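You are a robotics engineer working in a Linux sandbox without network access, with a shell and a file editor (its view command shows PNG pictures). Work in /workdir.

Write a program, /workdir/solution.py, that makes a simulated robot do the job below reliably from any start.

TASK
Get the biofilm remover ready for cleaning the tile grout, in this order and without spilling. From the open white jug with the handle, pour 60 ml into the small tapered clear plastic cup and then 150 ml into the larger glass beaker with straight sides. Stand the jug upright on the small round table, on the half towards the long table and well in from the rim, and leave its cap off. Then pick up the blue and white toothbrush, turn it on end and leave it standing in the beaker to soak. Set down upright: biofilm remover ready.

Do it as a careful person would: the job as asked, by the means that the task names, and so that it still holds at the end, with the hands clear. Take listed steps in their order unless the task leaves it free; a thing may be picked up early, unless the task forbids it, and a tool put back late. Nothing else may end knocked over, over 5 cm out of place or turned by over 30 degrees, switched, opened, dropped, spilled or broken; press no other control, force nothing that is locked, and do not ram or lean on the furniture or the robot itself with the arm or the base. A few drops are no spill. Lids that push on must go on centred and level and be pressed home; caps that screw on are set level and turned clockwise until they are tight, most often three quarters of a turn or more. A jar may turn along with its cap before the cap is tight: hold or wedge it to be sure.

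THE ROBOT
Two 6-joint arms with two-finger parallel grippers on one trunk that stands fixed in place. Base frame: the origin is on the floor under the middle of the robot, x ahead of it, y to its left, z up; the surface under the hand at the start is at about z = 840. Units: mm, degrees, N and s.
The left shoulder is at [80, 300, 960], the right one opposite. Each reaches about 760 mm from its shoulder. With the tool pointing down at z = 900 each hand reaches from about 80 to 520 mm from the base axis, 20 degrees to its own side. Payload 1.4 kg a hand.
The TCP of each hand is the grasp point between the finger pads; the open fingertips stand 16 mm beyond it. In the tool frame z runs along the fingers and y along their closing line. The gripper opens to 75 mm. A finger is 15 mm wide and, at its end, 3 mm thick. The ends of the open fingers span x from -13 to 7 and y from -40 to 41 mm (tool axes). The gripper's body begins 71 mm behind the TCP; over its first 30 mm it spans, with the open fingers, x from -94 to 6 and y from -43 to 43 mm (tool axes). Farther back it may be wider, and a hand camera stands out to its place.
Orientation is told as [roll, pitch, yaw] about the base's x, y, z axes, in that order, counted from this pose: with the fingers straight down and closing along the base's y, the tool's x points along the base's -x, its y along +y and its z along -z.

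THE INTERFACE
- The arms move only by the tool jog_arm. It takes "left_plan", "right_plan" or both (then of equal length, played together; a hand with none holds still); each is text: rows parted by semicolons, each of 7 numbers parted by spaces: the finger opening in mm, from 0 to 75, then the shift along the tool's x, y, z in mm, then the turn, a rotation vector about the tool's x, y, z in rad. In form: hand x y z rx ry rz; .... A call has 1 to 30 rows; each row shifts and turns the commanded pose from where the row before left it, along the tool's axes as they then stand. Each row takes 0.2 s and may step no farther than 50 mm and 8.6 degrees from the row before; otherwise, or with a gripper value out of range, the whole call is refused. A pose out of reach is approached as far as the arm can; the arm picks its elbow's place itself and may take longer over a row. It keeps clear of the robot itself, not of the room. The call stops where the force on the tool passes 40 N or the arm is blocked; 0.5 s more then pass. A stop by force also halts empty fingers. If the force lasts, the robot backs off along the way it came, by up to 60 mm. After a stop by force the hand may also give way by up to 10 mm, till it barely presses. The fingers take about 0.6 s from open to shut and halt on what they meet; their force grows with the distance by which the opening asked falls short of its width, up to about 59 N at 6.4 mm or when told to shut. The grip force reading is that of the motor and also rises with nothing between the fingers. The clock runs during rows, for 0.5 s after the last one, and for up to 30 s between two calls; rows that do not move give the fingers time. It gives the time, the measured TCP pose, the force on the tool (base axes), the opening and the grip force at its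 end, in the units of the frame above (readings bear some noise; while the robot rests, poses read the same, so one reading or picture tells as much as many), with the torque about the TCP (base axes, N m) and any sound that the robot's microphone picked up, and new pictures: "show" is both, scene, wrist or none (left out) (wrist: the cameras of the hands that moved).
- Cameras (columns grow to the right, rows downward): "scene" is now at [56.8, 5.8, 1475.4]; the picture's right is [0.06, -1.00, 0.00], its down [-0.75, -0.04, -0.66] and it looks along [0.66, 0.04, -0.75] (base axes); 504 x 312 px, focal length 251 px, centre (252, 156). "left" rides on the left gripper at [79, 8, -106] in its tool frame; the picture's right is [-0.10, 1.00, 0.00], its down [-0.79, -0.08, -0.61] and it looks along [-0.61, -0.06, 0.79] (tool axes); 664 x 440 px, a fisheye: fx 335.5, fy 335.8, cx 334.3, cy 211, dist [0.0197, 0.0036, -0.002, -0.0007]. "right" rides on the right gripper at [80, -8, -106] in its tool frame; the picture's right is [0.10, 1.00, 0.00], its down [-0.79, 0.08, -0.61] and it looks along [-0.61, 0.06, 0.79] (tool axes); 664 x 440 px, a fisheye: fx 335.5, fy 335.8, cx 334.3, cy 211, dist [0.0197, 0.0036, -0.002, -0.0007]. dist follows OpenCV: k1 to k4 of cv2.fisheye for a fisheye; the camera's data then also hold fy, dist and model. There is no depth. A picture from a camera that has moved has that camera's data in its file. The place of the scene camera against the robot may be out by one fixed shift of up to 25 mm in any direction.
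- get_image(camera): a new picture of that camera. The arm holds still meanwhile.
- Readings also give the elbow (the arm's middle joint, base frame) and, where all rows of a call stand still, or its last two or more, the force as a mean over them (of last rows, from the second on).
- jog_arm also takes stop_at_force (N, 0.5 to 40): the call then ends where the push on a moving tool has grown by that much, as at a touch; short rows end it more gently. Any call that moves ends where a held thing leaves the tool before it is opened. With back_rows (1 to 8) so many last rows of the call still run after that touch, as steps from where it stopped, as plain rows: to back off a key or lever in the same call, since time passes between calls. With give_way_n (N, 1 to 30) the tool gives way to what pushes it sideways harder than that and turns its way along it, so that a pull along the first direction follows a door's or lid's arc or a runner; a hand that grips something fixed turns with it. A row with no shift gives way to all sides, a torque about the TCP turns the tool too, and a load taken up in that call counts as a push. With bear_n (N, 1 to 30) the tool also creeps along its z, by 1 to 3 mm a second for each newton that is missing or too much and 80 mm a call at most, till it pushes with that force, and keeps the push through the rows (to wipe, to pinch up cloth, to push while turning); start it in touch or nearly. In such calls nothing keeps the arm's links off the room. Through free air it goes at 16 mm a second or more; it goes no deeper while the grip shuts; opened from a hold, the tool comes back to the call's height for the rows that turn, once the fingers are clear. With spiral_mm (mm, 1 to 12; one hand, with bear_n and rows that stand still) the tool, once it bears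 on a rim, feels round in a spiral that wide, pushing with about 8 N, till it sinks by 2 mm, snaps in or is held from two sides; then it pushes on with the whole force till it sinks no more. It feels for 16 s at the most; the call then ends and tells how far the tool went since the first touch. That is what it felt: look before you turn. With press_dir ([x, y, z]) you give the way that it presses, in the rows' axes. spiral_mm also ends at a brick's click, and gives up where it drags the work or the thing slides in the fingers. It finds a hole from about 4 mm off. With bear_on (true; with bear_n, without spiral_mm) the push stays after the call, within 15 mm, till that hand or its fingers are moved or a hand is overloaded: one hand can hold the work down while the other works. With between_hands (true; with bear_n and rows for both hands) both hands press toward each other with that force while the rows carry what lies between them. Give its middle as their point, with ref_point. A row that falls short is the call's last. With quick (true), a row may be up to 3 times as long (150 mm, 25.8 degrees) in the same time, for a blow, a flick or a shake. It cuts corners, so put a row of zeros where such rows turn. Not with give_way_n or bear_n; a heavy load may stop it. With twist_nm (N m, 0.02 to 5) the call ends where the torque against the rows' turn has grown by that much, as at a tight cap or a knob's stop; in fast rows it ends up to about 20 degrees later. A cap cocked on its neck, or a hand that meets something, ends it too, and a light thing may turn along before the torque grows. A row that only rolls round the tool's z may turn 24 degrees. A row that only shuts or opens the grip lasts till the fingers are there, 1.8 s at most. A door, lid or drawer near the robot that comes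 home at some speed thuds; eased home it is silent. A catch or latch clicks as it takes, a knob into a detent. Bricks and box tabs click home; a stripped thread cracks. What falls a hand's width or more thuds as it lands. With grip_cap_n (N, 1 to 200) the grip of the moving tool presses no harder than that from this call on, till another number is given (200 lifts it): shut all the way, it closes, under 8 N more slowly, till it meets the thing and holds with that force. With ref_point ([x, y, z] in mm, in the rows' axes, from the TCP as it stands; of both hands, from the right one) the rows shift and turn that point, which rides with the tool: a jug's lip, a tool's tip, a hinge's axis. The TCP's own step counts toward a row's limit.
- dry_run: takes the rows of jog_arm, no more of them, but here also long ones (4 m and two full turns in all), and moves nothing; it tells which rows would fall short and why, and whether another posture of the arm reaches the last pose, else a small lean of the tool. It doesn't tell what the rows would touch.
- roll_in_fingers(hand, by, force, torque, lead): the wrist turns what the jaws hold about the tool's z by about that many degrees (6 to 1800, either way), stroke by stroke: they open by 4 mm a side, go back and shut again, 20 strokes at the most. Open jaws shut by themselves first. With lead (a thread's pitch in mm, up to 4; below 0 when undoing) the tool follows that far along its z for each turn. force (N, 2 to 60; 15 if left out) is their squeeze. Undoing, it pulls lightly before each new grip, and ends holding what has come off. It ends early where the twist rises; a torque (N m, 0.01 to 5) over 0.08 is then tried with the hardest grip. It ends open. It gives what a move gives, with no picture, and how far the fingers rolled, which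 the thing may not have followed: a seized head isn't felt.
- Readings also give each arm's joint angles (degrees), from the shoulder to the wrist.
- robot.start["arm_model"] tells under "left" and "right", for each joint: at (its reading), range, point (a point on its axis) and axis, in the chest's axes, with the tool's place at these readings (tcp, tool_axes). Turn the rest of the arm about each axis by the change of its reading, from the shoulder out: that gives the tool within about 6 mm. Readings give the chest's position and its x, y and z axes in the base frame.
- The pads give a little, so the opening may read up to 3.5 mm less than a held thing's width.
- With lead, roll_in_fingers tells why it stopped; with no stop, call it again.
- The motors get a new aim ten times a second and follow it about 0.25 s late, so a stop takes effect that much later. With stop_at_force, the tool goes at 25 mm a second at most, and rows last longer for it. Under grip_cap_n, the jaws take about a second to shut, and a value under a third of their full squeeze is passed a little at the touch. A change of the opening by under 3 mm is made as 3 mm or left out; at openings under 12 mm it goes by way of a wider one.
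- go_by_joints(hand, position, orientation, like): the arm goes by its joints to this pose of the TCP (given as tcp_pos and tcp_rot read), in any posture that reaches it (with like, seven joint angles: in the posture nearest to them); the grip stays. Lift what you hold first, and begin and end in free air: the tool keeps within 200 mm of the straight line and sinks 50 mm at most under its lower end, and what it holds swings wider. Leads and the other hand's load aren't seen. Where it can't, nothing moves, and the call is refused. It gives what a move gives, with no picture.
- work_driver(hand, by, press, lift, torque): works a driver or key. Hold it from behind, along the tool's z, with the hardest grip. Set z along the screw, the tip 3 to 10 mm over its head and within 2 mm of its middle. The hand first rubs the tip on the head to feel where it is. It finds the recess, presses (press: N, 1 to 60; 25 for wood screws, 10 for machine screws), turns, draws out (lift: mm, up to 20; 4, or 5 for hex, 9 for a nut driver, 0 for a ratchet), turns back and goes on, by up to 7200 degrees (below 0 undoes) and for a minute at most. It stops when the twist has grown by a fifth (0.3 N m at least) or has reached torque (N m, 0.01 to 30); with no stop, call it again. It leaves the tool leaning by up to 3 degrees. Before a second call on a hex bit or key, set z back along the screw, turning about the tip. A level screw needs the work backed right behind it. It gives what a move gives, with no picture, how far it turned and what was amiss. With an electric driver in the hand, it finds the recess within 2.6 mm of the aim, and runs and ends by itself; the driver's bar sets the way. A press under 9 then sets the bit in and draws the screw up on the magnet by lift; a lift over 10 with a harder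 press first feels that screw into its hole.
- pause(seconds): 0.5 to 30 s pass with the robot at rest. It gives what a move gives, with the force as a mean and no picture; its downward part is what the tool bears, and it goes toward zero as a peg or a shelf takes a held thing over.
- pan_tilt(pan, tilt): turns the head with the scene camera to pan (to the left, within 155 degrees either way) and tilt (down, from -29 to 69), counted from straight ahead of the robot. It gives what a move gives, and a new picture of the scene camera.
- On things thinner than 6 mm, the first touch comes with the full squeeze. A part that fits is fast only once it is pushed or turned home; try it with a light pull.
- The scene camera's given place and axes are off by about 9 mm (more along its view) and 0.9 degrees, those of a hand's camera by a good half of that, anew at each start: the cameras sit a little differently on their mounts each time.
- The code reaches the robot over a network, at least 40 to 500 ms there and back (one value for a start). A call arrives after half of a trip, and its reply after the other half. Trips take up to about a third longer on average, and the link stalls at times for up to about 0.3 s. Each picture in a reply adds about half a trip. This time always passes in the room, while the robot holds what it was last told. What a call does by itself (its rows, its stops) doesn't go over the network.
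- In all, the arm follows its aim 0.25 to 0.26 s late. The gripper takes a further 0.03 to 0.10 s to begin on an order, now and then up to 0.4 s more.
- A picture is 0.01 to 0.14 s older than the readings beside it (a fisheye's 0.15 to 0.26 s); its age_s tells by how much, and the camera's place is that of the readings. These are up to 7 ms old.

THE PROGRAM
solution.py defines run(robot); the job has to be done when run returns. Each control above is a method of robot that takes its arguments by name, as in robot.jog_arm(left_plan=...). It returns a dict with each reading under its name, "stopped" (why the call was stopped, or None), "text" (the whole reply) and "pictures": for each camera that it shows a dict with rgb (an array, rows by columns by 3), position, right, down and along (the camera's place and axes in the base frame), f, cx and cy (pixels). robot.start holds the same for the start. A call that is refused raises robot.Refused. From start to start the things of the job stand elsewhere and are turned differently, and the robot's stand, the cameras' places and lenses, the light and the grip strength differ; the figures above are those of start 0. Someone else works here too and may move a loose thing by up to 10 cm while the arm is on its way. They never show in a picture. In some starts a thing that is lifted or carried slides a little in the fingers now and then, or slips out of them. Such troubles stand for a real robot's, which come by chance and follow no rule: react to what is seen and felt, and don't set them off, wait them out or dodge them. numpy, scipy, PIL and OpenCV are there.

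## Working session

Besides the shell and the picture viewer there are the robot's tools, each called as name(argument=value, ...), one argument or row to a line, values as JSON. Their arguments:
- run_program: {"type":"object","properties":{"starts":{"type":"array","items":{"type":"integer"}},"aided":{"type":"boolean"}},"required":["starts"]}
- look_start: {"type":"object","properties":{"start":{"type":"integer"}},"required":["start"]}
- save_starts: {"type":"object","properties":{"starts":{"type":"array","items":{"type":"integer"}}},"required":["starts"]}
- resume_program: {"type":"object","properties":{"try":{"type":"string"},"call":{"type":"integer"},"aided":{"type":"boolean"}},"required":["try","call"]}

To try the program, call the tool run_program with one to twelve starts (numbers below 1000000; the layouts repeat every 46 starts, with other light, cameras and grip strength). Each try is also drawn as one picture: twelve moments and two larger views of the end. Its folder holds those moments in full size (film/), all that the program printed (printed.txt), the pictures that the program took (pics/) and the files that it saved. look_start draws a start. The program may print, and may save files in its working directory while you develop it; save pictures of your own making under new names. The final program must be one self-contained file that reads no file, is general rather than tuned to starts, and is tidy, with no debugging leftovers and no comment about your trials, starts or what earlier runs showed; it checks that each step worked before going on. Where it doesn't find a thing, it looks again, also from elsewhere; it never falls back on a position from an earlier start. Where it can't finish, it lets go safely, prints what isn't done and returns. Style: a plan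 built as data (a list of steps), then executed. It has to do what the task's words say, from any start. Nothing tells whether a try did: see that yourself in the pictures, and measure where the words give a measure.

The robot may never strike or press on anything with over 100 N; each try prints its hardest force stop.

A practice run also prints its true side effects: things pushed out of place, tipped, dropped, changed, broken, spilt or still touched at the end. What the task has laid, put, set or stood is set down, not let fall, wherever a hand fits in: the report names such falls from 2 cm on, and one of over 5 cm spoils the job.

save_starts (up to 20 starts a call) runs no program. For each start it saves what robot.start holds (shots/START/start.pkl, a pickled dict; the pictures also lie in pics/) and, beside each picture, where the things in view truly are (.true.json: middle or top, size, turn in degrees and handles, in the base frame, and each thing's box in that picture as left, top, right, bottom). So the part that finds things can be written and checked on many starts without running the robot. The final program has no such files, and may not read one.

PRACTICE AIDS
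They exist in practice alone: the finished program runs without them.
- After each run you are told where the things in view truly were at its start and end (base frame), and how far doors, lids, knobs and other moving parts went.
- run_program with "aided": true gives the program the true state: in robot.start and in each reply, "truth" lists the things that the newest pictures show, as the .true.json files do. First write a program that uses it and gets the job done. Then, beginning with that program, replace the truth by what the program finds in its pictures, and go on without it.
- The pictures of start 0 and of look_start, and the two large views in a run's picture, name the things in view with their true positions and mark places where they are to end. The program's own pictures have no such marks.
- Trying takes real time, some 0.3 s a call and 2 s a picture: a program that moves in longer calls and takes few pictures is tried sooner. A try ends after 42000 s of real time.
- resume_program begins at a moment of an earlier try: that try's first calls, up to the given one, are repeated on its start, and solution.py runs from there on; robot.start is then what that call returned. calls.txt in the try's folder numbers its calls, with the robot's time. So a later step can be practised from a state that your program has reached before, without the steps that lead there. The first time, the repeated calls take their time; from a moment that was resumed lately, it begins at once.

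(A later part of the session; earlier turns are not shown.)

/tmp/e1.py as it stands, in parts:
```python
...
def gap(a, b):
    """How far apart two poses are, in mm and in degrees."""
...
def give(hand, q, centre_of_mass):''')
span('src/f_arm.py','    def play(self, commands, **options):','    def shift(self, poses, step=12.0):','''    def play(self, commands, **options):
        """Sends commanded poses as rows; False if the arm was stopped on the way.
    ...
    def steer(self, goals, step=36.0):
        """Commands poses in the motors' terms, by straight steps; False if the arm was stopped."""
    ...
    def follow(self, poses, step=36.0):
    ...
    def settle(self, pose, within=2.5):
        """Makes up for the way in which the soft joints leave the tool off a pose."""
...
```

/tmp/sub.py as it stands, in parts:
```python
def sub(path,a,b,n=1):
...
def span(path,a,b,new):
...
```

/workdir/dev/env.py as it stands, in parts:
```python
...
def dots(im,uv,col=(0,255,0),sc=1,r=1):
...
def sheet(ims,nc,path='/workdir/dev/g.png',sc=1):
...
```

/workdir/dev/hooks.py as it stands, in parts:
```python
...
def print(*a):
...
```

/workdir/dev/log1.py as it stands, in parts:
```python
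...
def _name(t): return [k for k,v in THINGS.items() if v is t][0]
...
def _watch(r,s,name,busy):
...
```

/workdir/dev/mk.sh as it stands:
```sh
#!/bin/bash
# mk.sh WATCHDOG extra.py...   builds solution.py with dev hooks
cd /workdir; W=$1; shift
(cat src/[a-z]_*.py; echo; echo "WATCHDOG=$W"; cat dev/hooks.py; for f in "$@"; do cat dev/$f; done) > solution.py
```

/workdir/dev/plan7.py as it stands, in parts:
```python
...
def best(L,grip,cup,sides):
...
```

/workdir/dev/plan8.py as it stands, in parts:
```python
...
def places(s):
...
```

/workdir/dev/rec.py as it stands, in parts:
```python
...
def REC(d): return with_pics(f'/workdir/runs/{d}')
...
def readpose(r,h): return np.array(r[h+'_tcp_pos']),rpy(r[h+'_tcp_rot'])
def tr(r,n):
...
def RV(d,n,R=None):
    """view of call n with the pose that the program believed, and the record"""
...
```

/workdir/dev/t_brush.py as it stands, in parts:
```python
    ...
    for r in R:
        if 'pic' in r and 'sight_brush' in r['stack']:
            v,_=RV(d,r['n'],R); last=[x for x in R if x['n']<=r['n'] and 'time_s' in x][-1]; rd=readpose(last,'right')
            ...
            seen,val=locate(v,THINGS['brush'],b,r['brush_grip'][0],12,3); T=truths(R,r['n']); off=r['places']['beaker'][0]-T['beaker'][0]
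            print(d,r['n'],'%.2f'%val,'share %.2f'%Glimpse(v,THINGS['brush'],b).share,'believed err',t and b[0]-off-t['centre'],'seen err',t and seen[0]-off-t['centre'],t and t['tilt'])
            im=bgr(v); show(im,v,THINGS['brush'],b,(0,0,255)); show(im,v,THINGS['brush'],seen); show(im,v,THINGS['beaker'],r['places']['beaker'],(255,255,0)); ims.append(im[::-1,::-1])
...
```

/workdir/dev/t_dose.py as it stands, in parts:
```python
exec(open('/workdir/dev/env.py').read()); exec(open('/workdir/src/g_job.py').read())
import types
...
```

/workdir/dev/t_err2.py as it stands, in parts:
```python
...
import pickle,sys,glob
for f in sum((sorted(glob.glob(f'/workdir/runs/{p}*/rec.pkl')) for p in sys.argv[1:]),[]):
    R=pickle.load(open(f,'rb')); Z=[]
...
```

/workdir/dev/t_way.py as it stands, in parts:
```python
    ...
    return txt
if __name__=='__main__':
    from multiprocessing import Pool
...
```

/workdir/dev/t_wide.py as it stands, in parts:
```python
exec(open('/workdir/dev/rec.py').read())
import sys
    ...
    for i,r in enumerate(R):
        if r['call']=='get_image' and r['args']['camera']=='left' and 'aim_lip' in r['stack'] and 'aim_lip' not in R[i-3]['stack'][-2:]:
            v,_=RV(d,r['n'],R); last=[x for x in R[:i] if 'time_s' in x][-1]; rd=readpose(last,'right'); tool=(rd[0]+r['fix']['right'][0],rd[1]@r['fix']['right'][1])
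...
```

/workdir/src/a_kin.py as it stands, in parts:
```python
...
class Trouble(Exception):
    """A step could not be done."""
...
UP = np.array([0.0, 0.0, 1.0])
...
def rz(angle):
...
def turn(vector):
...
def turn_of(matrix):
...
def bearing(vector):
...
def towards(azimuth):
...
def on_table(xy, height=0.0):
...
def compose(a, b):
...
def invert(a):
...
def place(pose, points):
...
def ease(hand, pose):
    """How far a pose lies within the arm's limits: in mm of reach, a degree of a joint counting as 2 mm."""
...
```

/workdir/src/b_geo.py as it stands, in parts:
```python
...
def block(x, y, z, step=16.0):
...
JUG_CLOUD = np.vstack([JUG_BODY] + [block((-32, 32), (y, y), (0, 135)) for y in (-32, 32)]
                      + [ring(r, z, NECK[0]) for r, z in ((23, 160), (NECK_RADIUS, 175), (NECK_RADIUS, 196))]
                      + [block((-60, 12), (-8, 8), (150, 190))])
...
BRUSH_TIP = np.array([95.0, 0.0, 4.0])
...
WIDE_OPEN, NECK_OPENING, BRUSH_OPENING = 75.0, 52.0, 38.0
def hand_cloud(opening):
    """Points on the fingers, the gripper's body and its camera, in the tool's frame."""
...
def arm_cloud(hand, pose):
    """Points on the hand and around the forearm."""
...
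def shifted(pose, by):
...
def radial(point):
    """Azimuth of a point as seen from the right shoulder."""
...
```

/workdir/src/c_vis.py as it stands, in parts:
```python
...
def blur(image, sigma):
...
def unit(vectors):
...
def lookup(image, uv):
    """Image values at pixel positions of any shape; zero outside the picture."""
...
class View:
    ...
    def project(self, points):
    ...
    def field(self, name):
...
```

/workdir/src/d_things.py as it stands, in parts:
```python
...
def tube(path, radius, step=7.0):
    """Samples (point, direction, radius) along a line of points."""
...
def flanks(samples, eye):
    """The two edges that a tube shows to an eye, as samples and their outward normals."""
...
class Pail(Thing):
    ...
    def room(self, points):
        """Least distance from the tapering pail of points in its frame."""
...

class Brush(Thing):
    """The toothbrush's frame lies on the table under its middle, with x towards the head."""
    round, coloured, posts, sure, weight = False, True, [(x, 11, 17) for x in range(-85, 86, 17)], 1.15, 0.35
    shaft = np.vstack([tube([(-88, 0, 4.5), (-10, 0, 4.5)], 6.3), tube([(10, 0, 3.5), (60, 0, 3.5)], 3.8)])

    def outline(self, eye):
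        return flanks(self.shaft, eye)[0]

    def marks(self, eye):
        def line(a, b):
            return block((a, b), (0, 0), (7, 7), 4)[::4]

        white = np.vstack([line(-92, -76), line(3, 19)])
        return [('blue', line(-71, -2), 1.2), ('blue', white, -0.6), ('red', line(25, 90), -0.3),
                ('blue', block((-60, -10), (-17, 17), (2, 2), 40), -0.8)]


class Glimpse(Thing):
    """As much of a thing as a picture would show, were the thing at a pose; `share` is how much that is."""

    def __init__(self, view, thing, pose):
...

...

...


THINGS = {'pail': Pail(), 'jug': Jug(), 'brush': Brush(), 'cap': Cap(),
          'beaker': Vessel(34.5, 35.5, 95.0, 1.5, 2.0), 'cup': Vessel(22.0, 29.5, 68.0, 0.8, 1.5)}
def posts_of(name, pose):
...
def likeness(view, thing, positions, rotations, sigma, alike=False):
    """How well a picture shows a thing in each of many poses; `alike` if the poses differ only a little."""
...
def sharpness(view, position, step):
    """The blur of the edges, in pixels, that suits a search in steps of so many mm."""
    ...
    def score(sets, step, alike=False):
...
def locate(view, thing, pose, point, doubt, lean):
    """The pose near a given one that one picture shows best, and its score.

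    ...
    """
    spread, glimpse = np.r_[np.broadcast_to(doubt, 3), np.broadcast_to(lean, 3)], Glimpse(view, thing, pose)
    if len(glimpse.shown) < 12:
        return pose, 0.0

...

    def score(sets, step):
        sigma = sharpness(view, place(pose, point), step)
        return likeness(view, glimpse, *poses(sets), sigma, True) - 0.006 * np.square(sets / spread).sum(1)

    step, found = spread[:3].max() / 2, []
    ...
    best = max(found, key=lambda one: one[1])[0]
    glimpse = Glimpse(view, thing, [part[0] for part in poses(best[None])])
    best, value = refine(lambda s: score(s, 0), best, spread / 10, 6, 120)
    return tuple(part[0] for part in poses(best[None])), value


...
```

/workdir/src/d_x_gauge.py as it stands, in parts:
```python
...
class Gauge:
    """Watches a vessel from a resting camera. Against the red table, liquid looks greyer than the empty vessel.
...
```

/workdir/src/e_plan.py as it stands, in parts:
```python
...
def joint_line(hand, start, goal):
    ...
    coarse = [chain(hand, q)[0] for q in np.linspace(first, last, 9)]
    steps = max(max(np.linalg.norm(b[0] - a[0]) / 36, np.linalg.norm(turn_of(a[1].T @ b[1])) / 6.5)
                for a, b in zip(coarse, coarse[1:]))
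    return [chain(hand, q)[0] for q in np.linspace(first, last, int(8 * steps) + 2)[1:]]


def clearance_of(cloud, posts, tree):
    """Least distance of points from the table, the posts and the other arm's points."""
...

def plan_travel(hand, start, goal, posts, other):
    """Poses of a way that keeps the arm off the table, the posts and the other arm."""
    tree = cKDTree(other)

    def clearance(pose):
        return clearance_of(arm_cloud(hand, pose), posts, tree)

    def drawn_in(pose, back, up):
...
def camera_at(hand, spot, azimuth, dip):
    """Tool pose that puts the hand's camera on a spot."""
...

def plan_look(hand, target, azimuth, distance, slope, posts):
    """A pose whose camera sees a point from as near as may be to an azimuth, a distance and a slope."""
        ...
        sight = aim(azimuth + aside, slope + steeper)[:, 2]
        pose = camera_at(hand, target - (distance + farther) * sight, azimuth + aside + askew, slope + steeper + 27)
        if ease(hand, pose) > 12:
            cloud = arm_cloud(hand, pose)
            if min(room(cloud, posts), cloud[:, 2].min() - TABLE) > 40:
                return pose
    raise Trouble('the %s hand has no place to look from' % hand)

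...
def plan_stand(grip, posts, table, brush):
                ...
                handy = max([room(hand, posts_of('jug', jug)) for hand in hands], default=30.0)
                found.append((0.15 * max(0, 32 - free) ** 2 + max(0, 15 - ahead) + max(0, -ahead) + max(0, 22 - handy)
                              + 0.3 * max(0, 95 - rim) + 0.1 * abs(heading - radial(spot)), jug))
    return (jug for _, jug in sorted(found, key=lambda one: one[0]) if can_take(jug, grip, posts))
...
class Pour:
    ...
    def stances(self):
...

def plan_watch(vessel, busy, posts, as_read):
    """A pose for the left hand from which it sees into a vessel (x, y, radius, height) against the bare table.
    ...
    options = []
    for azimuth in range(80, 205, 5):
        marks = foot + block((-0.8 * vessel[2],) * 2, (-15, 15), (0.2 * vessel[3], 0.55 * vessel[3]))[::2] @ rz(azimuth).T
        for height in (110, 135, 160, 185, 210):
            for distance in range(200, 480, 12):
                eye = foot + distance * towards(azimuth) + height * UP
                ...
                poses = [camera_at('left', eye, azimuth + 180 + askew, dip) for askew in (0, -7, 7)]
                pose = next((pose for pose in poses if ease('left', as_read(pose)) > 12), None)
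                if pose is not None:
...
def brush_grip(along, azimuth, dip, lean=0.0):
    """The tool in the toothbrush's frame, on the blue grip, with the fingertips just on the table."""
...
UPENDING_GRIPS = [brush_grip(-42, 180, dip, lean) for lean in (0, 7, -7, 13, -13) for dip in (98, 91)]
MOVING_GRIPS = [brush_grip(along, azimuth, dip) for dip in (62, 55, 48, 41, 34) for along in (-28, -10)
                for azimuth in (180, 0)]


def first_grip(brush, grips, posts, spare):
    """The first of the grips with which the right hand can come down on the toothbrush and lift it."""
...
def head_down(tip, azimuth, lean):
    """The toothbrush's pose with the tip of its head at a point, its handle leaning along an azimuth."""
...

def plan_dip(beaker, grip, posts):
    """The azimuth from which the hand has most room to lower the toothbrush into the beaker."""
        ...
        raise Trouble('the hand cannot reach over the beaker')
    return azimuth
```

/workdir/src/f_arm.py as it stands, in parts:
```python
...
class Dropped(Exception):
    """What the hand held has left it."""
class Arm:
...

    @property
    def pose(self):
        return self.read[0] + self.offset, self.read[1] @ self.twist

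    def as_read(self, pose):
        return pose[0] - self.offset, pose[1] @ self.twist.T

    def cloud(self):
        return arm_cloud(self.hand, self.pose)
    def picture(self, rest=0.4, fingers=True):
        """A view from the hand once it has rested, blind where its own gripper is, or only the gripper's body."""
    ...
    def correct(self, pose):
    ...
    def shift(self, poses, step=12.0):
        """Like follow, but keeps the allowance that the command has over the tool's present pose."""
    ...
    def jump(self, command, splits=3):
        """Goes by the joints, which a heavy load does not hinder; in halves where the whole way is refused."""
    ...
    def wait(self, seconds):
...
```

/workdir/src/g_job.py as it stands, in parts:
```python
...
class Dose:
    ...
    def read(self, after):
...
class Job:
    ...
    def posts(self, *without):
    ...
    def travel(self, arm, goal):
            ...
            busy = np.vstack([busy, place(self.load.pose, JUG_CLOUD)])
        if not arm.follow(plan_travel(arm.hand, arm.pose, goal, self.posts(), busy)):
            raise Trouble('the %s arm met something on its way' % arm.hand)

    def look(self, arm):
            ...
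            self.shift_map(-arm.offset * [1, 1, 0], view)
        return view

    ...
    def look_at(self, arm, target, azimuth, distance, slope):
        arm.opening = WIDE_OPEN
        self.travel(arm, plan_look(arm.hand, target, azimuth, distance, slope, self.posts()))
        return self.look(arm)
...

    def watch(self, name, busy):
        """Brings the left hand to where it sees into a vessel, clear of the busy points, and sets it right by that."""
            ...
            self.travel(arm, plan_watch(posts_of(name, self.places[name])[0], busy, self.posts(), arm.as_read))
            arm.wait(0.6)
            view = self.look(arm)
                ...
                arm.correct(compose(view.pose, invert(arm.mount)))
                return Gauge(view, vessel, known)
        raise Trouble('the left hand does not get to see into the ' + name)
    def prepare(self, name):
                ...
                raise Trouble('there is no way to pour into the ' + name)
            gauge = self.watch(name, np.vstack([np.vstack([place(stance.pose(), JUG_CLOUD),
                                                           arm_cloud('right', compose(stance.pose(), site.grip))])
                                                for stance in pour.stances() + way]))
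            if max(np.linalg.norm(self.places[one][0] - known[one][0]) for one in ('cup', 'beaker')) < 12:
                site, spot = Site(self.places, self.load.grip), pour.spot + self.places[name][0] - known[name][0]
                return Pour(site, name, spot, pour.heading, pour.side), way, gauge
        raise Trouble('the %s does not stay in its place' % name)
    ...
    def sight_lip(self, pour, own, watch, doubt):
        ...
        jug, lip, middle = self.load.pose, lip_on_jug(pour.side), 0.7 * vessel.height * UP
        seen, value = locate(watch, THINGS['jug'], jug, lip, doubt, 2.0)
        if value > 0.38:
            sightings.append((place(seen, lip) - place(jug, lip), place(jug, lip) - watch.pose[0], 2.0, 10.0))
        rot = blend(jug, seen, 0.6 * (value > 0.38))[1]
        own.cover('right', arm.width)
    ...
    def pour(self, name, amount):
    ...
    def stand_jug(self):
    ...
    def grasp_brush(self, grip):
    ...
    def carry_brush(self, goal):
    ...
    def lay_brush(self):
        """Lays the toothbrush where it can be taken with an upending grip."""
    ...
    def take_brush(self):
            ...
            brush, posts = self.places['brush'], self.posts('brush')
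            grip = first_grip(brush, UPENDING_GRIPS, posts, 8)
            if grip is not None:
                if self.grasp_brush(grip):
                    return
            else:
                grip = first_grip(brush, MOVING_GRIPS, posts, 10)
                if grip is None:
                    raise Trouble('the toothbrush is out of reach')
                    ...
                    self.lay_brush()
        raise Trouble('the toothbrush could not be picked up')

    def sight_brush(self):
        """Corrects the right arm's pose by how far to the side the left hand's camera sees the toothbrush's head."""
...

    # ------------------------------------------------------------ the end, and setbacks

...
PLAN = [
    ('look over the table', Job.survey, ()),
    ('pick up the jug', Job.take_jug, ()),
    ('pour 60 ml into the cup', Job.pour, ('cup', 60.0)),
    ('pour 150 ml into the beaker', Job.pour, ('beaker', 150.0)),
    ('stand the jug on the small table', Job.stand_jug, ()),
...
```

```bash
cd /workdir; cat >> /tmp/e1.py <<'E'
sub('src/f_arm.py','''    @property
    def pose(self):
        return self.read[0] + self.offset, self.read[1] @ self.twist

''','''    @property
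    def pose(self):
        return self.as_true(self.read)

    def as_true(self, pose):
        return pose[0] + self.offset, pose[1] @ self.twist

''')
sub('src/e_plan.py','''    steps = max(max(np.linalg.norm(b[0] - a[0]) / 36, np.linalg.norm(turn_of(a[1].T @ b[1])) / 6.5)
                for a, b in zip(coarse, coarse[1:]))
''','''    steps = max(max(gap(a, b) / [36, 6.5]) for a, b in zip(coarse, coarse[1:]))
''')
sub('src/e_plan.py','''def plan_travel(hand, start, goal, posts, other):
    """Poses of a way that keeps the arm off the table, the posts and the other arm."""
    tree = cKDTree(other)

    def clearance(pose):
        return clearance_of(arm_cloud(hand, pose), posts, tree)
''','''def plan_travel(arm, goal, posts, other):
    """Poses, in the motors' terms like the goal, of a way that keeps an arm off the table, the posts and the other arm."""
    hand, start, tree = arm.hand, arm.read, cKDTree(other)

    def clearance(pose):
        return clearance_of(arm_cloud(hand, arm.as_true(pose)), posts, tree)
''')
sub('src/e_plan.py','def plan_look(hand, target,','def plan_look(arm, target,')
sub('src/e_plan.py','''        pose = camera_at(hand, target - (distance + farther) * sight, azimuth + aside + askew, slope + steeper + 27)
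        if ease(hand, pose) > 12:
            cloud = arm_cloud(hand, pose)
''','''        pose = camera_at(arm.hand, target - (distance + farther) * sight, azimuth + aside + askew, slope + steeper + 27)
        if ease(arm.hand, arm.as_read(pose)) > 12:
            cloud = arm_cloud(arm.hand, pose)
''')
sub('src/e_plan.py',"has no place to look from' % hand)","has no place to look from' % arm.hand)")
sub('src/e_plan.py','''def plan_watch(vessel, busy, posts, as_read):''','''def plan_watch(arm, vessel, busy, posts, azimuths, nearest):''')
sub('src/e_plan.py','for azimuth in range(80, 205, 5):','for azimuth in azimuths:')
sub('src/e_plan.py','for distance in range(200, 480, 12):','for distance in range(nearest, 480, 12):')
sub('src/e_plan.py',"ease('left', as_read(pose))","ease('left', arm.as_read(pose))")
sub('src/e_plan.py','''max(0, -ahead) + max(0, 22 - handy)
                              + 0.3 * max(0, 95 - rim)''','''max(0, -ahead) + max(0, 22 - handy)
                              + 10 * max(0, 12 - handy) + 0.3 * max(0, 95 - rim)''')
sub('src/e_plan.py','''MOVING_GRIPS = [brush_grip(along, azimuth, dip) for dip in (62, 55, 48, 41, 34) for along in (-28, -10)
                for azimuth in (180, 0)]
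''','''MOVING_GRIPS = [brush_grip(along, azimuth, dip) for alongs in ((-28, -10), (-55,)) for dip in (62, 55, 48, 41, 34)
                for along in alongs for azimuth in (180, 0)]
''')
span('src/e_plan.py','def plan_dip(beaker, grip, posts):','    return azimuth','''def dipped(beaker, azimuth, high, lean=0.0):
    """The toothbrush's pose with its head so high over a beaker's foot; where it leans, its head is drawn back."""
    return head_down(beaker + high * UP + (4 - 1.4 * lean) * towards(azimuth), azimuth, lean)


def plan_dip(beaker, grip, posts):
    """The azimuth from which the hand has most room to lower the toothbrush into the beaker."""
    found = []
    for azimuth in radial(beaker) + np.arange(-50, 51, 5):
        poses = [compose(dipped(beaker, azimuth, high, lean), grip) for high, lean in ((120, 0), (50, 0), (0, 0), (0, 8))]
        poses.append(shifted(poses[-1], -70 * towards(azimuth)))
        spare = min(ease('right', pose) for pose in poses)
        free = min(room(place(pose, hand_cloud(BRUSH_OPENING)), posts) for pose in poses)
        found.append((min(spare, 25) + min(free, 35) - 100 * (spare < -8 or free < 4), azimuth))
    value, azimuth = max(found)
    if value < -20:
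        raise Trouble('the hand cannot reach over the beaker')
''')
G='src/g_job.py'
sub(G,'''        if not arm.follow(plan_travel(arm.hand, arm.pose, goal, self.posts(), busy)):
            raise Trouble('the %s arm met something on its way' % arm.hand)
''','''        goal = within_reach(arm.hand, arm.as_read(goal), 4.0)
        for _ in range(3):
            if not arm.steer(plan_travel(arm, goal, self.posts(), busy)):
                raise Trouble('the %s arm met something on its way' % arm.hand)
            if all(gap(arm.read, goal) < [40, 10]):
                return
            arm.jump(within_reach(arm.hand, arm.read, 10.0))
        raise Trouble('the %s arm does not get where it should' % arm.hand)
''')
sub(G,'plan_look(arm.hand, target','plan_look(arm, target')
span(G,'    def watch(self, name, busy):','            arm.wait(0.6)','''    def watch(self, name, busy, azimuths=range(80, 205, 5), nearest=200):
        """A view into a vessel from the left hand, which keeps clear of the busy points and is set right by it."""
        arm, vessel, other = self.left, THINGS[name], 'cup' if name == 'beaker' else 'beaker'
        for least, other_least in ((0.25, 0.13), (0.22, -1.0), (0.18, -1.0), (0.18, -1.0)):
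            post = posts_of(name, self.places[name])[0]
            self.travel(arm, plan_watch(arm, post, busy, self.posts(), azimuths, nearest))
''')
sub(G,'return Gauge(view, vessel, known)','return view')
sub(G,'''            gauge = self.watch(name, np.vstack([np.vstack([place(stance.pose(), JUG_CLOUD),
                                                           arm_cloud('right', compose(stance.pose(), site.grip))])
                                                for stance in pour.stances() + way]))
''','''            view = self.watch(name, np.vstack([np.vstack([place(stance.pose(), JUG_CLOUD),
                                                          arm_cloud('right', compose(stance.pose(), site.grip))])
                                               for stance in pour.stances() + way]))
''')
sub(G,'pour.heading, pour.side), way, gauge','pour.heading, pour.side), way, Gauge(view, THINGS[name], self.places[name])')
sub(G,'''        seen, value = locate(watch, THINGS['jug'], jug, lip, doubt, 2.0)
        if value > 0.38:
            sightings.append((place(seen, lip) - place(jug, lip), place(jug, lip) - watch.pose[0], 2.0, 10.0))
''','''        for spread, lean, along in ((doubt, 2.0, 10.0), (2 * doubt, 3.5, 30.0)):
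            seen, value = locate(watch, THINGS['jug'], jug, lip, spread, lean)
            if value > 0.38:
                sightings.append((place(seen, lip) - place(jug, lip), place(jug, lip) - watch.pose[0], 2.0, along))
                break
''')
span(G,'''            else:
                grip = first_grip(brush, MOVING_GRIPS, posts, 10)''',"        raise Trouble('the toothbrush could not be picked up')",'''            elif (grip := first_grip(brush, MOVING_GRIPS, posts, 10)) is not None:
                if self.grasp_brush(grip):
                    self.lay_brush()
            elif first_grip(brush, UPENDING_GRIPS + MOVING_GRIPS, self.posts('brush', 'jug'), 10) is not None:
                self.stand_jug()
            else:
                raise Trouble('the toothbrush is out of reach')
''')
sub(G,'''            grip = first_grip(brush, UPENDING_GRIPS, posts, 8)
            if grip is not None:
''','''            if (grip := first_grip(brush, UPENDING_GRIPS, posts, 8)) is not None:
''')
exec(open('/tmp/e2.py').read()) if False else None
E
python3 /tmp/e1.py; cat dev/log1.py dev/dry.py dev/aid2.py
```

```text
# logging of perception against the truth (where aided)
_J=[]; _i4=Job.__init__
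def _init4(s,robot): _i4(s,robot); _J.append(s)
Job.__init__=_init4
def _name(t): return [k for k,v in THINGS.items() if v is t][0]
def _err(name,pose):
    try: t=true_pose(_J[0].robot,name)
    except Exception: return ''
    return 'err %s %s'%((pose[0]-t[0])[:2],'' if THINGS[name].round else '%.0f'%wrap(heading_of(pose)-heading_of(t)))
def _wrap(name,say,owner=None):
    f=getattr(owner,name) if owner else globals()[name]
    def g(*a,**k):
        t=time.process_time(); r=f(*a,**k)
        try: print('      .',name,say(r,*a,**k),'cpu %.1f'%(time.process_time()-t))
        except Exception as e: print('      .',name,'log failed',repr(e))
        return r
    setattr(owner,name,g) if owner else globals().__setitem__(name,g)
_wrap('find_table',lambda r,v:'%s %.0f %.2f'%(r[0][0],heading_of(r[0]),r[1]))
_vi=View.__init__
def _vi2(s,p): _vi(s,p); s.reported=s.pose
View.__init__=_vi2
_wrap('register',lambda r,v,t,d:'%.2f %.2f turn %s shift %s'%(*r,turn_of(v.pose[1]@v.reported[1].T),v.pose[0]-v.reported[0]))
_wrap('misses',lambda r,s,v,n,l:'%s %s'%(n,'## MISSED' if r else False),Job)
_wrap('nudge',lambda r,v,t,p,d:'glimpse %.2f'%r[1] if isinstance(t,Glimpse) else '%s %.2f moved %s %s'%(_name(t),r[1],(r[0][0]-p[0])[:2],_err(_name(t),r[0])))
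_wrap('search',lambda r,v,t,*a:'%s %.2f %s'%(_name(t),r[1],_err(_name(t),r[0])))
_wrap('locate',lambda r,v,t,p,*a:'%s %.2f moved %s turn %s'%(_name(t),r[1],place(r[0],a[0])-place(p,a[0]),'' if t.round else turn_of(r[0][1]@p[1].T)))
_wrap('fuse',lambda r,s,d:'%s from %s'%(r,[x[0] for x in s]))
_wrap('find',lambda r,s,n,*a:'%s %s %s'%(n,r,_err(n,s.places[n]) if r else ''),Job)
_wrap('close_look',lambda r,s,*a:'%s offset %s'%(r,s.right.offset),Job)
_wrap('brush_stands',lambda r,s:r,Job)
def _lip(r,s,pour,*a):
    if not s.robot.truth: return '## LIP %s'%r
    t=true_jug(s.robot,s.load.pose[1]); b=s.load.pose; l=lip_on_jug(pour.side); v=true_pose(s.robot,pour.name)[0]
    return '## LIP %s true lip-vessel %s believed-true %s tilt %.1f true %.1f turn err %s'%(pour.name,place(t,l)-v,place(b,l)-s.places[pour.name][0]-place(t,l)+v,s.stance(pour.side).tilt,math.degrees(math.acos(t[1][2,2])),turn_of(b[1]@t[1].T))
_wrap('sight_lip',_lip,Job)
_wrap('prepare',lambda r,s,n:'## PLAN %s side %d heading %.0f lip z %.0f onset %.1f grip %s'%(n,r[0].side,r[0].heading,r[0].lip[2]-TABLE,r[0].onset,s.load.grip[0]),Job)
_att=Job.attempt
def _att2(s,step,args): print('##',step.__name__,args); return _att(s,step,args)
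Job.attempt=_att2
_ti=Trouble.__init__
def _ti2(s,*a): _ti(s,*a); print('## TROUBLE',*a)
Trouble.__init__=_ti2
def _di(s,*a): print('## DROPPED')
Dropped.__init__=_di
_wrap('see_load',lambda r,s,*a:'%s grip %s pivot %s'%(r,s.load.grip[0],turn_of(s.load.grip[1]@aim(0,0).T)),Job)
def _gone(r,s,v): return '%s %.3f'%(r,np.percentile((s.redness(v,s.foot)-s.stood).mean(0),75))+' ## GONE'*bool(r)
_wrap('is_gone',_gone,Gauge)
def _watch(r,s,name,busy):
    e=compose(s.left.pose,(CAMERA_ON_TOOL['left'],np.eye(3)))[0]-s.places[name][0]; s.tag=(name,'watch'); s.gauges=getattr(s,'gauges',[])+[r]
    return '## WATCH %s az %.0f dist %.0f high %.0f'%(name,bearing(e),np.hypot(*e[:2]),e[2])
_wrap('watch',_watch,Job)
def _read(r,s,after):
    f=s.flow; vol,fit=s.gauge.volumes,s.gauge.last; s.job.tag=(s.pour.name,f.tilt)
    _REC[-1].update(dose=dict(name=s.pour.name,when=f.time,tilts=list(f.tilts),trip=s.trip,poured=s.job.poured[s.pour.name],onset=s.pour.onset,m=s.pour.ml_a_degree,side=s.pour.side,vol=vol,fit=fit))
    return '## READ t %.2f tilt %.1f best %.0f (%.2f) poured %.1f [%.0f %.0f] stream %.1f onset %.1f k %.2f'%(f.time,f.tilt,vol[fit.argmax()],fit.max(),f.likely(f.poured),f.likely(f.poured,.1),f.likely(f.poured,.9),f.likely(f.stream(f.tilt,f.poured)),f.likely(f.onset),1000*f.likely(f.freeness))
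_gr=Gauge.read
def _gr2(s,*a): s.last=_gr(s,*a); return s.last
Gauge.read=_gr2
_wrap('read',_read,Dose)
def _tip(r,s,tilt):
    j=s.job; out='## TIP %.1f got %.1f trip %.2f'%(tilt,s.flow.tilt,s.trip)
    if j.robot.truth:
        t=true_jug(j.robot,j.load.pose[1]); d=place(t,lip_on_jug(s.pour.side))-true_pose(j.robot,s.pour.name)[0]
        out+=' true %.1f lip ahead/aside/z %s'%(math.degrees(math.acos(t[1][2,2])),d@rz(s.pour.heading+s.pour.side))
    return out
_wrap('tip',_tip,Dose)
# no pouring: tilts are kept at 50 degrees or less
Job.dose=lambda s,pour,gauge,amount: s.poured.update({pour.name:amount})
_br=Job.bring
def _br2(s,stance):
    if stance.tilt>50: stance=s._pour.at(50.0)
    _br(s,stance)
Job.bring=_br2
_pr=Job.prepare
def _pr2(s,name): r=_pr(s,name); s._pour=r[0]; return r
Job.prepare=_pr2
# perception replaced by truth: for the mock only
def _find(s,name,views,radius=None): s.places[name]=true_pose(s.robot,name); return True
def _find_table(v): return (true_pose(SPY[0],'beaker')[0]+[72,-228,0],rz(45)),1.0
SPY=[]; _i3=Job.__init__
def _init3(s,robot): _i3(s,robot); SPY.append(robot)
Job.__init__=_init3; Job.find=_find; find_table=_find_table
match_level=lambda v,p:(v.pose,0.0); register=lambda *a:(0.0,0.0); time.sleep=lambda x:None
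Job.close_look=lambda s,*a: True
Gauge.is_gone=lambda s,v: False
nudge=lambda v,t,p,d:(p,1.0); locate=lambda v,t,p,*a:(p,1.0)
Job.brush_stands=lambda s: True
def _dose(s,pour,gauge,amount):
    d=Dose(s,pour,gauge,amount); d.sleep=lambda x:None; d.read(0); d.tip(pour.onset+2); d.tip(pour.onset+8); d.tip(pour.onset-3); s.poured[pour.name]=amount; d.onset()
Job.dose=_dose
```

```bash
cd /workdir; cat > dev/t_sb2.py <<'E'
exec(open('/workdir/dev/rec.py').read())
import sys,glob
def true_brush(t,R0):
    c=np.array(t['centre'],float); d=unit(c-np.array(t['handles'][0])); a=unit(R0@[38,0,4.3]); ax=np.cross(a,d)
    R=turn(np.degrees(ax))@R0; return c-R@[0,0,8.4],R
if __name__=='__main__':
  for f in sum((sorted(glob.glob(f'/workdir/runs/{p}*/rec.pkl')) for p in sys.argv[1:]),[]):
    d=f.split('/')[-2]; R=REC(d)
    for i,r in enumerate(R):
        if r['call']=='get_image' and 'sight_brush' in r['stack'] and r['brush_grip'] is not None and tr(r,'brush'):
            v,_=RV(d,r['n'],R); last=[x for x in R[:i] if 'time_s' in x][-1]; rd=readpose(last,'right'); tool=(rd[0]+r['fix']['right'][0],rd[1]@r['fix']['right'][1])
            b=compose(tool,invert(r['brush_grip'])); t=true_brush(tr(r,'brush'),b[1]); tb=on_table(tr(r,'beaker')['centre']); kb=r['places']['beaker'][0]
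            s,val=locate(v,THINGS['brush'],b,r['brush_grip'][0],14.,3.5)
            e=v.pose[0]-kb; A=rz(bearing(-e))
            print(d.replace('_start','/').ljust(7),'d%d h%d'%(np.hypot(*e[:2]),e[2]),'%.2f'%val,'prior err',((place(b,BRUSH_TIP)-kb-place(t,BRUSH_TIP)+tb)@A).round(0),'seen err',((place(s,BRUSH_TIP)-kb-place(t,BRUSH_TIP)+tb)@A).round(0)); break
E
python3 dev/t_sb2.py 025 026 027 028
```

```text
025/19  d290 h135 0.93 prior err [ 9.  3. 10.] seen err [40. -2. 21.]
025/2   d265 h122 0.78 prior err [-11.  -9.   2.] seen err [ 3. -0. 18.]
025/26  d220 h141 0.58 prior err [-0.  6. 12.] seen err [45.  5. 17.]
025/31  d231 h135 0.00 prior err [ 20. -27.  15.] seen err [ 20. -27.  15.]
026/19  d233 h169 0.38 prior err [-13.  -1.   4.] seen err [ 21. -29. -54.]
026/26  d237 h140 0.59 prior err [-2. -7. 12.] seen err [40.  5.  9.]
027/1   d240 h166 0.74 prior err [-4.  3.  9.] seen err [33.  2.  2.]
027/16  d251 h136 0.59 prior err [-8. -2.  6.] seen err [ 14.   6. -15.]
027/34  d272 h167 0.86 prior err [ 0. -5.  7.] seen err [56.  2.  5.]
028/17  d241 h190 0.45 prior err [ -0. -11.   4.] seen err [ 44.   5. -36.]
028/21  d246 h166 0.70 prior err [  2. -10.   9.] seen err [19.  2. 19.]
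028/22  d251 h187 0.64 prior err [-8. -6.  9.] seen err [ 32.   3. -40.]
028/25  d280 h164 0.86 prior err [-7. -6. 22.] seen err [30. -1. -5.]
028/27  d240 h137 0.74 prior err [-14. -19.  24.] seen err [ 18. -52.  32.]
028/29  d285 h160 1.05 prior err [-5. -2.  9.] seen err [52.  2. -3.]
028/41  d264 h133 0.70 prior err [ 4. -2.  6.] seen err [47.  5.  3.]
028/43  d257 h159 0.71 prior err [22.  3. -1.] seen err [42. -0.  5.]
028/44  d239 h165 0.80 prior err [2. 1. 2.] seen err [36.  6.  5.]
028/7   d552 h322 0.64 prior err [-7. -1.  7.] seen err [ -7.   5. -21.]
```

```bash
cd /workdir; cat > dev/t_sb3.py <<'E'
exec(open('/workdir/dev/t_sb2.py').read().split("if __name__")[0])
ims=[]
for d in sys.argv[1:]:
    R=REC(d)
    for i,r in enumerate(R):
        if r['call']=='get_image' and 'sight_brush' in r['stack'] and r['brush_grip'] is not None and tr(r,'brush'):
            v,_=RV(d,r['n'],R); last=[x for x in R[:i] if 'time_s' in x][-1]; rd=readpose(last,'right'); tool=(rd[0]+r['fix']['right'][0],rd[1]@r['fix']['right'][1])
            b=compose(tool,invert(r['brush_grip'])); t=true_brush(tr(r,'brush'),b[1]); t=shifted(t,r['places']['beaker'][0]-on_table(tr(r,'beaker')['centre']))
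            im=cv2.resize(bgr(v),None,fx=3,fy=3,interpolation=cv2.INTER_CUBIC)
            dots(im,v.project(place(t,[[x,0,-6] for x in range(-95,96,10)])),(0,255,0),3,1.2)
            u,w=(v.project(place(t,[30,0,5]))*3).astype(int); ims.append(cv2.flip(im[max(0,w-330):w+300,u-90:u+90],-1)); break
sheet(ims,8)
E
python3 dev/t_sb3.py 028_start29 028_start25 027_start34 025_start19 028_start41 028_start44 028_start43 028_start21
```

```text
(no output)
```

View /workdir/dev/g.png

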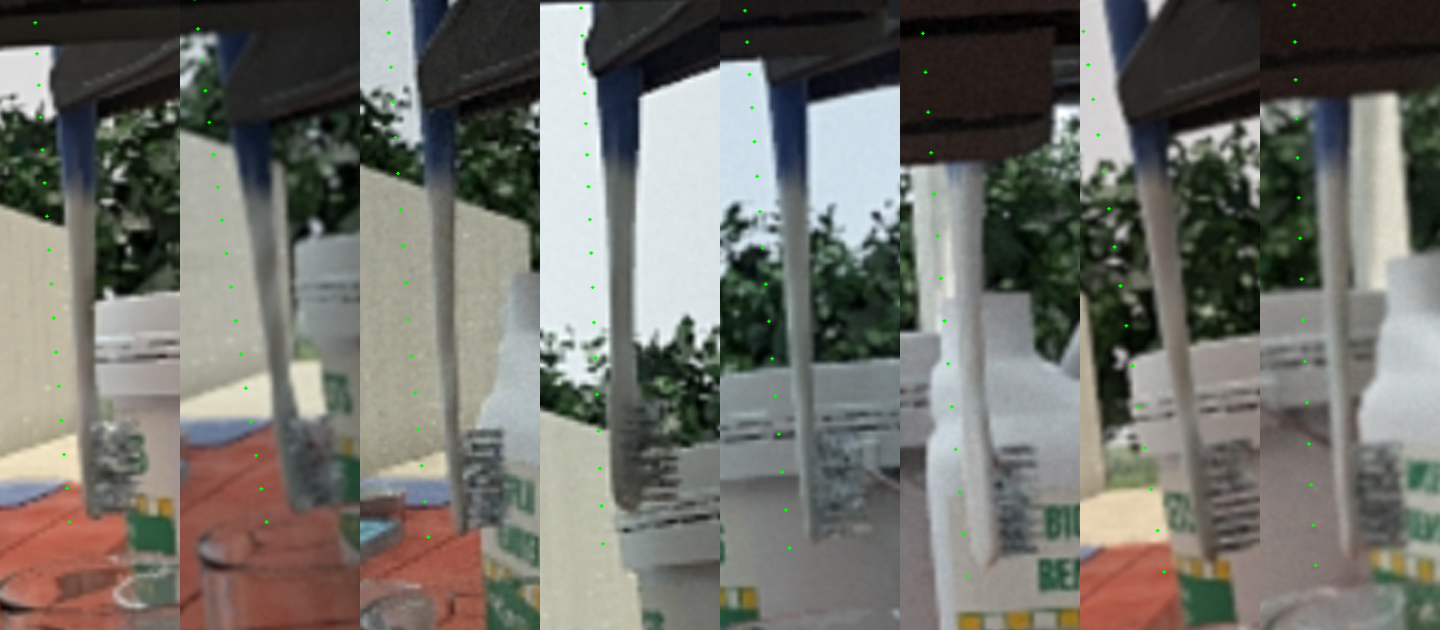

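```bash
cd /workdir; sed -n 1,125p src/c_vis.py; grep -n "locate(" src/*.py | cut -c1-170
```

```text
# ---------------------------------------------------------------- pictures

PLANK, PLANK_SKEW = 72.6, 18.6


def blur(image, sigma):
    return cv2.GaussianBlur(image, (0, 0), sigma)


def unit(vectors):
    return vectors / (np.linalg.norm(vectors, axis=-1, keepdims=True) + 1e-9)


def lookup(image, uv):
    """Image values at pixel positions of any shape; zero outside the picture."""
    flat = uv.reshape(-1, 2).astype(np.float32)
    rows = np.zeros(((len(flat) // 1024 + 1) * 1024, 2), np.float32)
    rows[:len(flat)] = flat
    values = cv2.remap(image, rows.reshape(-1, 1024, 2), None, cv2.INTER_LINEAR)
    return values.reshape(len(rows), -1)[:len(flat)].reshape(uv.shape[:-1] + image.shape[2:])


class View:
    """A picture with its camera. `pose` starts as the robot reports it and can be corrected from what is seen."""

    def __init__(self, picture):
        self.rgb = np.asarray(picture['rgb'], np.float32)
        axes = np.array([picture['right'], picture['down'], picture['along']], float).T
        self.pose = np.array(picture['position'], float), Rotation.from_matrix(axes).as_matrix()
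        self.pivot = self.pose[0]
        self.focal = np.array([picture['f'], picture.get('fy', picture['f'])])
        self.centre = np.array([picture['cx'], picture['cy']]) - 0.5
        self.lens = picture.get('dist') if picture.get('model') == 'fisheye' else None
        self.age = picture.get('age_s', 0.0)
        self.open = np.ones(self.rgb.shape[:2], np.float32)
        self.fields = {}

    def bend(self, angle):
        k, square = self.lens, angle * angle
        return angle * (1 + square * (k[0] + square * (k[1] + square * (k[2] + square * k[3]))))

    def pixels(self, local):
        """Pixel positions of points given in the camera's frame."""
        if self.lens is None:
            scale = 1 / np.maximum(local[..., 2:], 1.0)
        else:
            off = np.hypot(local[..., :1], local[..., 1:2]) + 1e-6
            scale = self.bend(np.minimum(np.arctan2(off, local[..., 2:]), 1.5)) / off
        return self.centre + self.focal * scale * local[..., :2]

    def project(self, points):
        return self.pixels((points - self.pose[0]) @ self.pose[1])

    def rays(self, uv):
        """Directions, in the camera's frame, of pixel positions."""
        flat = (uv - self.centre) / self.focal
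        off = np.linalg.norm(flat, axis=-1, keepdims=True) + 1e-9
        angle = np.arctan(off) if self.lens is None else off
        for _ in range(0 if self.lens is None else 3):
            angle = angle * off / self.bend(angle)
        return np.concatenate([flat / off * np.sin(angle), np.cos(angle)], -1)

    def ground(self, uv, height=0.0):
        """Where the rays through pixels meet a level plane; very far away for those that do not."""
        rays = self.rays(uv) @ self.pose[1].T
        return self.pose[0] + rays * (self.pose[0][2] - TABLE - height) / np.maximum(-rays[..., 2:], 1e-3)

    def field(self, name):
        if name not in self.fields:
            self.fields[name] = getattr(self, 'make_' + name)().astype(np.float32)
        return self.fields[name]

    def make_smooth(self):
        return blur(self.rgb, 0.7)

    def make_red(self):
        r, g, _ = cv2.split(self.field('smooth'))
        return np.clip(((r - g) / (r + g + 12) - 0.12) / 0.16, 0, 1)

    def make_blue(self):
        r, g, b = cv2.split(blur(self.rgb, 0.6))
        return np.clip((b - np.maximum(r, g)) / (b + r + 12) / 0.14, 0, 1)

    def make_yellow(self):
        r, g, b = cv2.split(blur(self.rgb, 0.6))
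        return np.clip(((g - b) / (g + b + 12) - 0.22) / 0.15, 0, 1) * (r > g)

    def make_green(self):
        r, g, b = cv2.split(blur(self.rgb, 0.6))
        return np.clip(((g - np.maximum(r, b)) / (g + r + 12) - 0.04) / 0.08, 0, 1)

    def make_pale(self):
        r, g, b = cv2.split(blur(self.rgb, 0.6))
        high, low = np.maximum(np.maximum(r, g), b), np.minimum(np.minimum(r, g), b)
        return np.clip((0.24 - (high - low) / (high + low + 12)) / 0.12, 0, 1) * np.clip(high / 25 - 1, 0, 1)

    def make_light(self):
        return np.log(self.rgb + 14)

    def make_edges(self):
        """Edge strength against the surroundings, with its direction as a doubled angle."""
        smooth = blur(self.field('light'), 0.7)
        gx, gy = (cv2.Scharr(smooth, -1, *order) / 32 for order in ((1, 0), (0, 1)))
        xx, yy, xy = ((a * b).mean(2) for a, b in ((gx, gx), (gy, gy), (gx, gy)))
        level = np.maximum(blur(xx + yy, 2.0) * 1.5, xx + yy) + 0.014 ** 2
        return np.dstack([xx - yy, 2 * xy]) / level[..., None] * self.open[..., None]

    def edges(self, sigma):
        if sigma not in self.fields:
            self.fields[sigma] = blur(self.field('edges'), sigma) * math.hypot(1.2, sigma) / 1.2
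        return self.fields[sigma]

    def cover(self, hand, opening):
        """Blinds the parts of a hand's picture that show its own gripper."""
        side = 1 if hand == 'left' else -1
        axes = np.array([[-0.10 * side, 1.0, 0.0], [-0.79, -0.08 * side, -0.61], [-0.61, -0.06 * side, 0.79]]).T
        inner = opening / 2 - 2
        parts = [block((-94, 10), (-66, 66), (-72, -66), 12)]
        parts += [np.array([[x, way * (inner + y), z] for x, y, z in
                            ((9, 0, 18), (-15, 0, 18), (9, 7, 18), (9, 0, -70), (9, 30, -70), (-94, 0, -70),
                             (-94, 30, -70))]) for way in (-1, 1)]
        for part in parts:
            self.blind(self.pixels((part - CAMERA_ON_TOOL[hand]) @ axes))
src/d_things.py:258:def locate(view, thing, pose, point, doubt, lean):
src/g_job.py:190:        seen, value = locate(arm.picture(), THINGS['jug'], known, np.array(point), 12.0, (2.0, 2.0, 1.5))
src/g_job.py:250:        seen, value = locate(view, jug, load.pose, load.grip[0], (7, 3, 8), (1.5, 4, 0.5))
src/g_job.py:252:            wider = locate(view, jug, load.pose, load.grip[0], (14, 4, 20), (2, 10, 0.5))
src/g_job.py:351:                seen = locate(view, vessel, known, vessel.height / 2 * UP, 3.0, 0.5)[0]
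src/g_job.py:393:            seen, value = locate(watch, THINGS['jug'], jug, lip, spread, lean)
src/g_job.py:400:        seen, value = locate(own, vessel, known, middle, doubt, 1.0)
src/g_job.py:522:        seen, value = locate(view, THINGS['brush'], brush, self.brush_grip[0], 12.0, 3.0)
```

```bash
cd /workdir; cat > /tmp/e2.py <<'E'
exec(open('/tmp/sub.py').read())
D='src/d_things.py'; G='src/g_job.py'
sub(D,'''class Glimpse(Thing):''','''class HeldBrush(Thing):
    """The toothbrush as it hangs from the fingers, which hide the middle of its blue grip."""
    round, coloured, sure = False, True, 0.9
    shaft = np.vstack([tube([(a, 0, r), (b, 0, r)], r, 5.0) for a, b, r in ((-22, -2, 5.0), (2, 28, 3.8), (28, 66, 2.9))])

    def outline(self, eye):
        return flanks(self.shaft, eye)[0]

    def marks(self, eye):
        aside = 13 * unit(np.cross([1, 0, 0], eye))
        return [('blue', along_brush(-22, -3, 4.5), 0.7), ('blue', along_brush(-68, -55, 4.5), 0.3),
                ('blue', along_brush(3, 22, 3.5), -0.6), ('red', along_brush(30, 90, 3), -0.3),
                ('blue', np.vstack([along_brush(-22, -3, 4.5) + side * aside for side in (-1, 1)]), -0.5)]


class Glimpse(Thing):''')
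sub(D,'''class Brush(Thing):''','''def along_brush(start, end, height):
    return block((start, end), (0, 0), (height, height), 4)[::4]


class Brush(Thing):''')
span(D,'''        def line(a, b):''','''                ('blue', block((-60, -10), (-17''','''        white = np.vstack([along_brush(-92, -76, 7), along_brush(3, 19, 7)])
        return [('blue', along_brush(-71, -2, 7), 1.2), ('blue', white, -0.6), ('red', along_brush(25, 90, 7), -0.3),
''')
sub(D,'''def locate(view, thing, pose, point, doubt, lean):
    """The pose near a given one that one picture shows best, and its score.''','''def locate(views, thing, pose, point, doubt, lean):
    """The pose near a given one that the pictures show best, and its score.''')
sub(D,'''    spread, glimpse = np.r_[np.broadcast_to(doubt, 3), np.broadcast_to(lean, 3)], Glimpse(view, thing, pose)
    if len(glimpse.shown) < 12:
''','''    spread = np.r_[np.broadcast_to(doubt, 3), np.broadcast_to(lean, 3)]
    glimpses = [Glimpse(view, thing, pose) for view in views]
    if min(len(glimpse.shown) for glimpse in glimpses) < 12:
''')
sub(D,'''        sigma = sharpness(view, place(pose, point), step)
        return likeness(view, glimpse, *poses(sets), sigma, True) - 0.006 * np.square(sets / spread).sum(1)
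''','''        fits = [likeness(view, glimpse, *poses(sets), sharpness(view, place(pose, point), step), True)
                for view, glimpse in zip(views, glimpses)]
        return np.mean(fits, axis=0) - 0.006 * np.square(sets / spread).sum(1)
''')
sub(D,'''    glimpse = Glimpse(view, thing, [part[0] for part in poses(best[None])])
''','''    glimpses = [Glimpse(view, thing, [part[0] for part in poses(best[None])]) for view in views]
''')
sub(G,'locate(arm.picture(), THINGS','locate([arm.picture()], THINGS')
sub(G,'locate(view, ','locate([view], ',0)
sub(G,'locate(watch, ','locate([watch], ')
sub(G,'locate(own, ','locate([own], ')
span(G,'    def sight_brush(self):','    # ------------------------------------------------------------ the end','''    def sight_brush(self, views):
        """Corrects the right arm's pose by where pictures from two sides show the held toothbrush."""
        if not 7 < self.right.width < 22:
            raise Dropped()
        brush = compose(self.right.pose, invert(self.brush_grip))
        seen, value = locate(views, HeldBrush(), brush, np.zeros(3), 13.0, 3.0)
        if value > HeldBrush.sure:
            self.right.correct(compose(seen, self.brush_grip))

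    def poise_brush(self):
        """Holds the toothbrush head down over the beaker; returns the azimuth along which the hand points."""
        for _ in range(3):
            beaker = self.places['beaker'][0]
            azimuth = plan_dip(beaker, self.brush_grip, self.posts())
            pose = compose(dipped(beaker, azimuth, 128), self.brush_grip)
            busy = np.vstack([arm_cloud('right', shifted(pose, -low * UP - back * towards(azimuth)))
                              for low in (0, 125) for back in (0, 95)])
            sides = [azimuth + np.arange(*span, 5) for span in ((130, 156), (55, 96))]
            self.watch('beaker', busy, sides[0], 300)
            if np.linalg.norm(self.places['beaker'][0] - beaker) < 15:
                self.carry_brush(shifted(pose, 12 * UP))
                self.right.follow([pose], 15)
                self.right.settle(pose)
                views = [self.watch('beaker', busy, side, 300) for side in sides]
            if np.linalg.norm(self.places['beaker'][0] - beaker) < 15:
                self.sight_brush(views)
                return azimuth
        raise Trouble('the beaker does not stay in its place')

    def brush_stands(self):
        """Whether the left hand's camera sees the toothbrush's blue grip over the beaker."""
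        view, beaker = self.left.picture(), self.places['beaker'][0]
        poses = [head_down(beaker - out * towards(azimuth) + 3 * UP, azimuth, lean)
                 for azimuth in range(0, 360, 6) for out, lean in ((28, 32), (14, 25), (0, 18))]
        grips = np.array([place(pose, along_brush(-66, -20, 4)) for pose in poses])
        return lookup(blur(view.field('blue'), 2.5), view.project(grips)).mean(1).max() > 0.25

    def soak_brush(self):
        self.take_brush()
        arm, grip, azimuth = self.right, self.brush_grip, self.poise_brush()
        high, low, lowest, leaning = (compose(dipped(self.places['beaker'][0], azimuth, *dip), grip)
                                      for dip in ((114, 0), (50, 0), (12, 2), (1, 8)))
        for pose in (high, low):
            arm.shift([pose])
            arm.settle(pose)
        arm.shift([lowest, leaning], 8)
        self.brush_grip = None
        arm.grip(BRUSH_OPENING + 12)
        arm.shift([shifted(leaning, up * UP - back * towards(azimuth)) for back, up in ((10, 14), (95, 20))])
        if not self.brush_stands():
            raise Trouble('the toothbrush does not stand in the beaker')

''')
sub('src/e_plan.py',"poses.append(shifted(poses[-1], -70 * towards(azimuth)))","poses.append(shifted(poses[-1], 20 * UP - 95 * towards(azimuth)))")
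sub('dev/log1.py',"def _watch(r,s,name,busy):","def _watch(r,s,name,busy,*a):")
sub('dev/log1.py',"def _name(t): return [k for k,v in THINGS.items() if v is t][0]","def _name(t): return ([k for k,v in THINGS.items() if v is t]+['held brush'])[0]")
E
python3 /tmp/e2.py; cat > dev/brushonly.py <<'E'
PLAN[1:5]=[]
E
cat dev/mockall.sh; dev/mk.sh 3000 aid2.py log1.py; time python3 dev/mock2.py 4 29 36
```

```text
#!/bin/bash
cd /workdir; (timeout 560 python3 dev/mock2.py $(seq 0 2 45) > /tmp/ma.txt 2>&1 &); timeout 560 python3 dev/mock2.py $(seq 1 2 45) > /tmp/mb.txt 2>&1; sleep 8; cat /tmp/ma.txt /tmp/mb.txt | cut -c1-150
4  | 20 19 18 28 25 22 29 50 82 116 83 h99 | 81 79 77 118 111 96 78 61 48 40 33 24 17 17 17 17 17 17 h236 OK Biof
29  | 19 18 18 34 43 49 57 70 88 81 h76 | 67 64 62 85 89 71 57 52 53 55 48 37 22 22 22 22 22 22 h234 OK Biof
36  | 30 29 29 48 65 78 112 111 h66 | 110 108 106 103 89 79 75 73 73 73 71 68 61 51 36 27 27 27 27 27 27 h235 OK Biof
real	1m52.933s
user	1m51.329s
sys	0m0.540s
```

```bash
cd /workdir; dev/mk.sh 3000 log1.py brushonly.py
```

```text
(no output)
```

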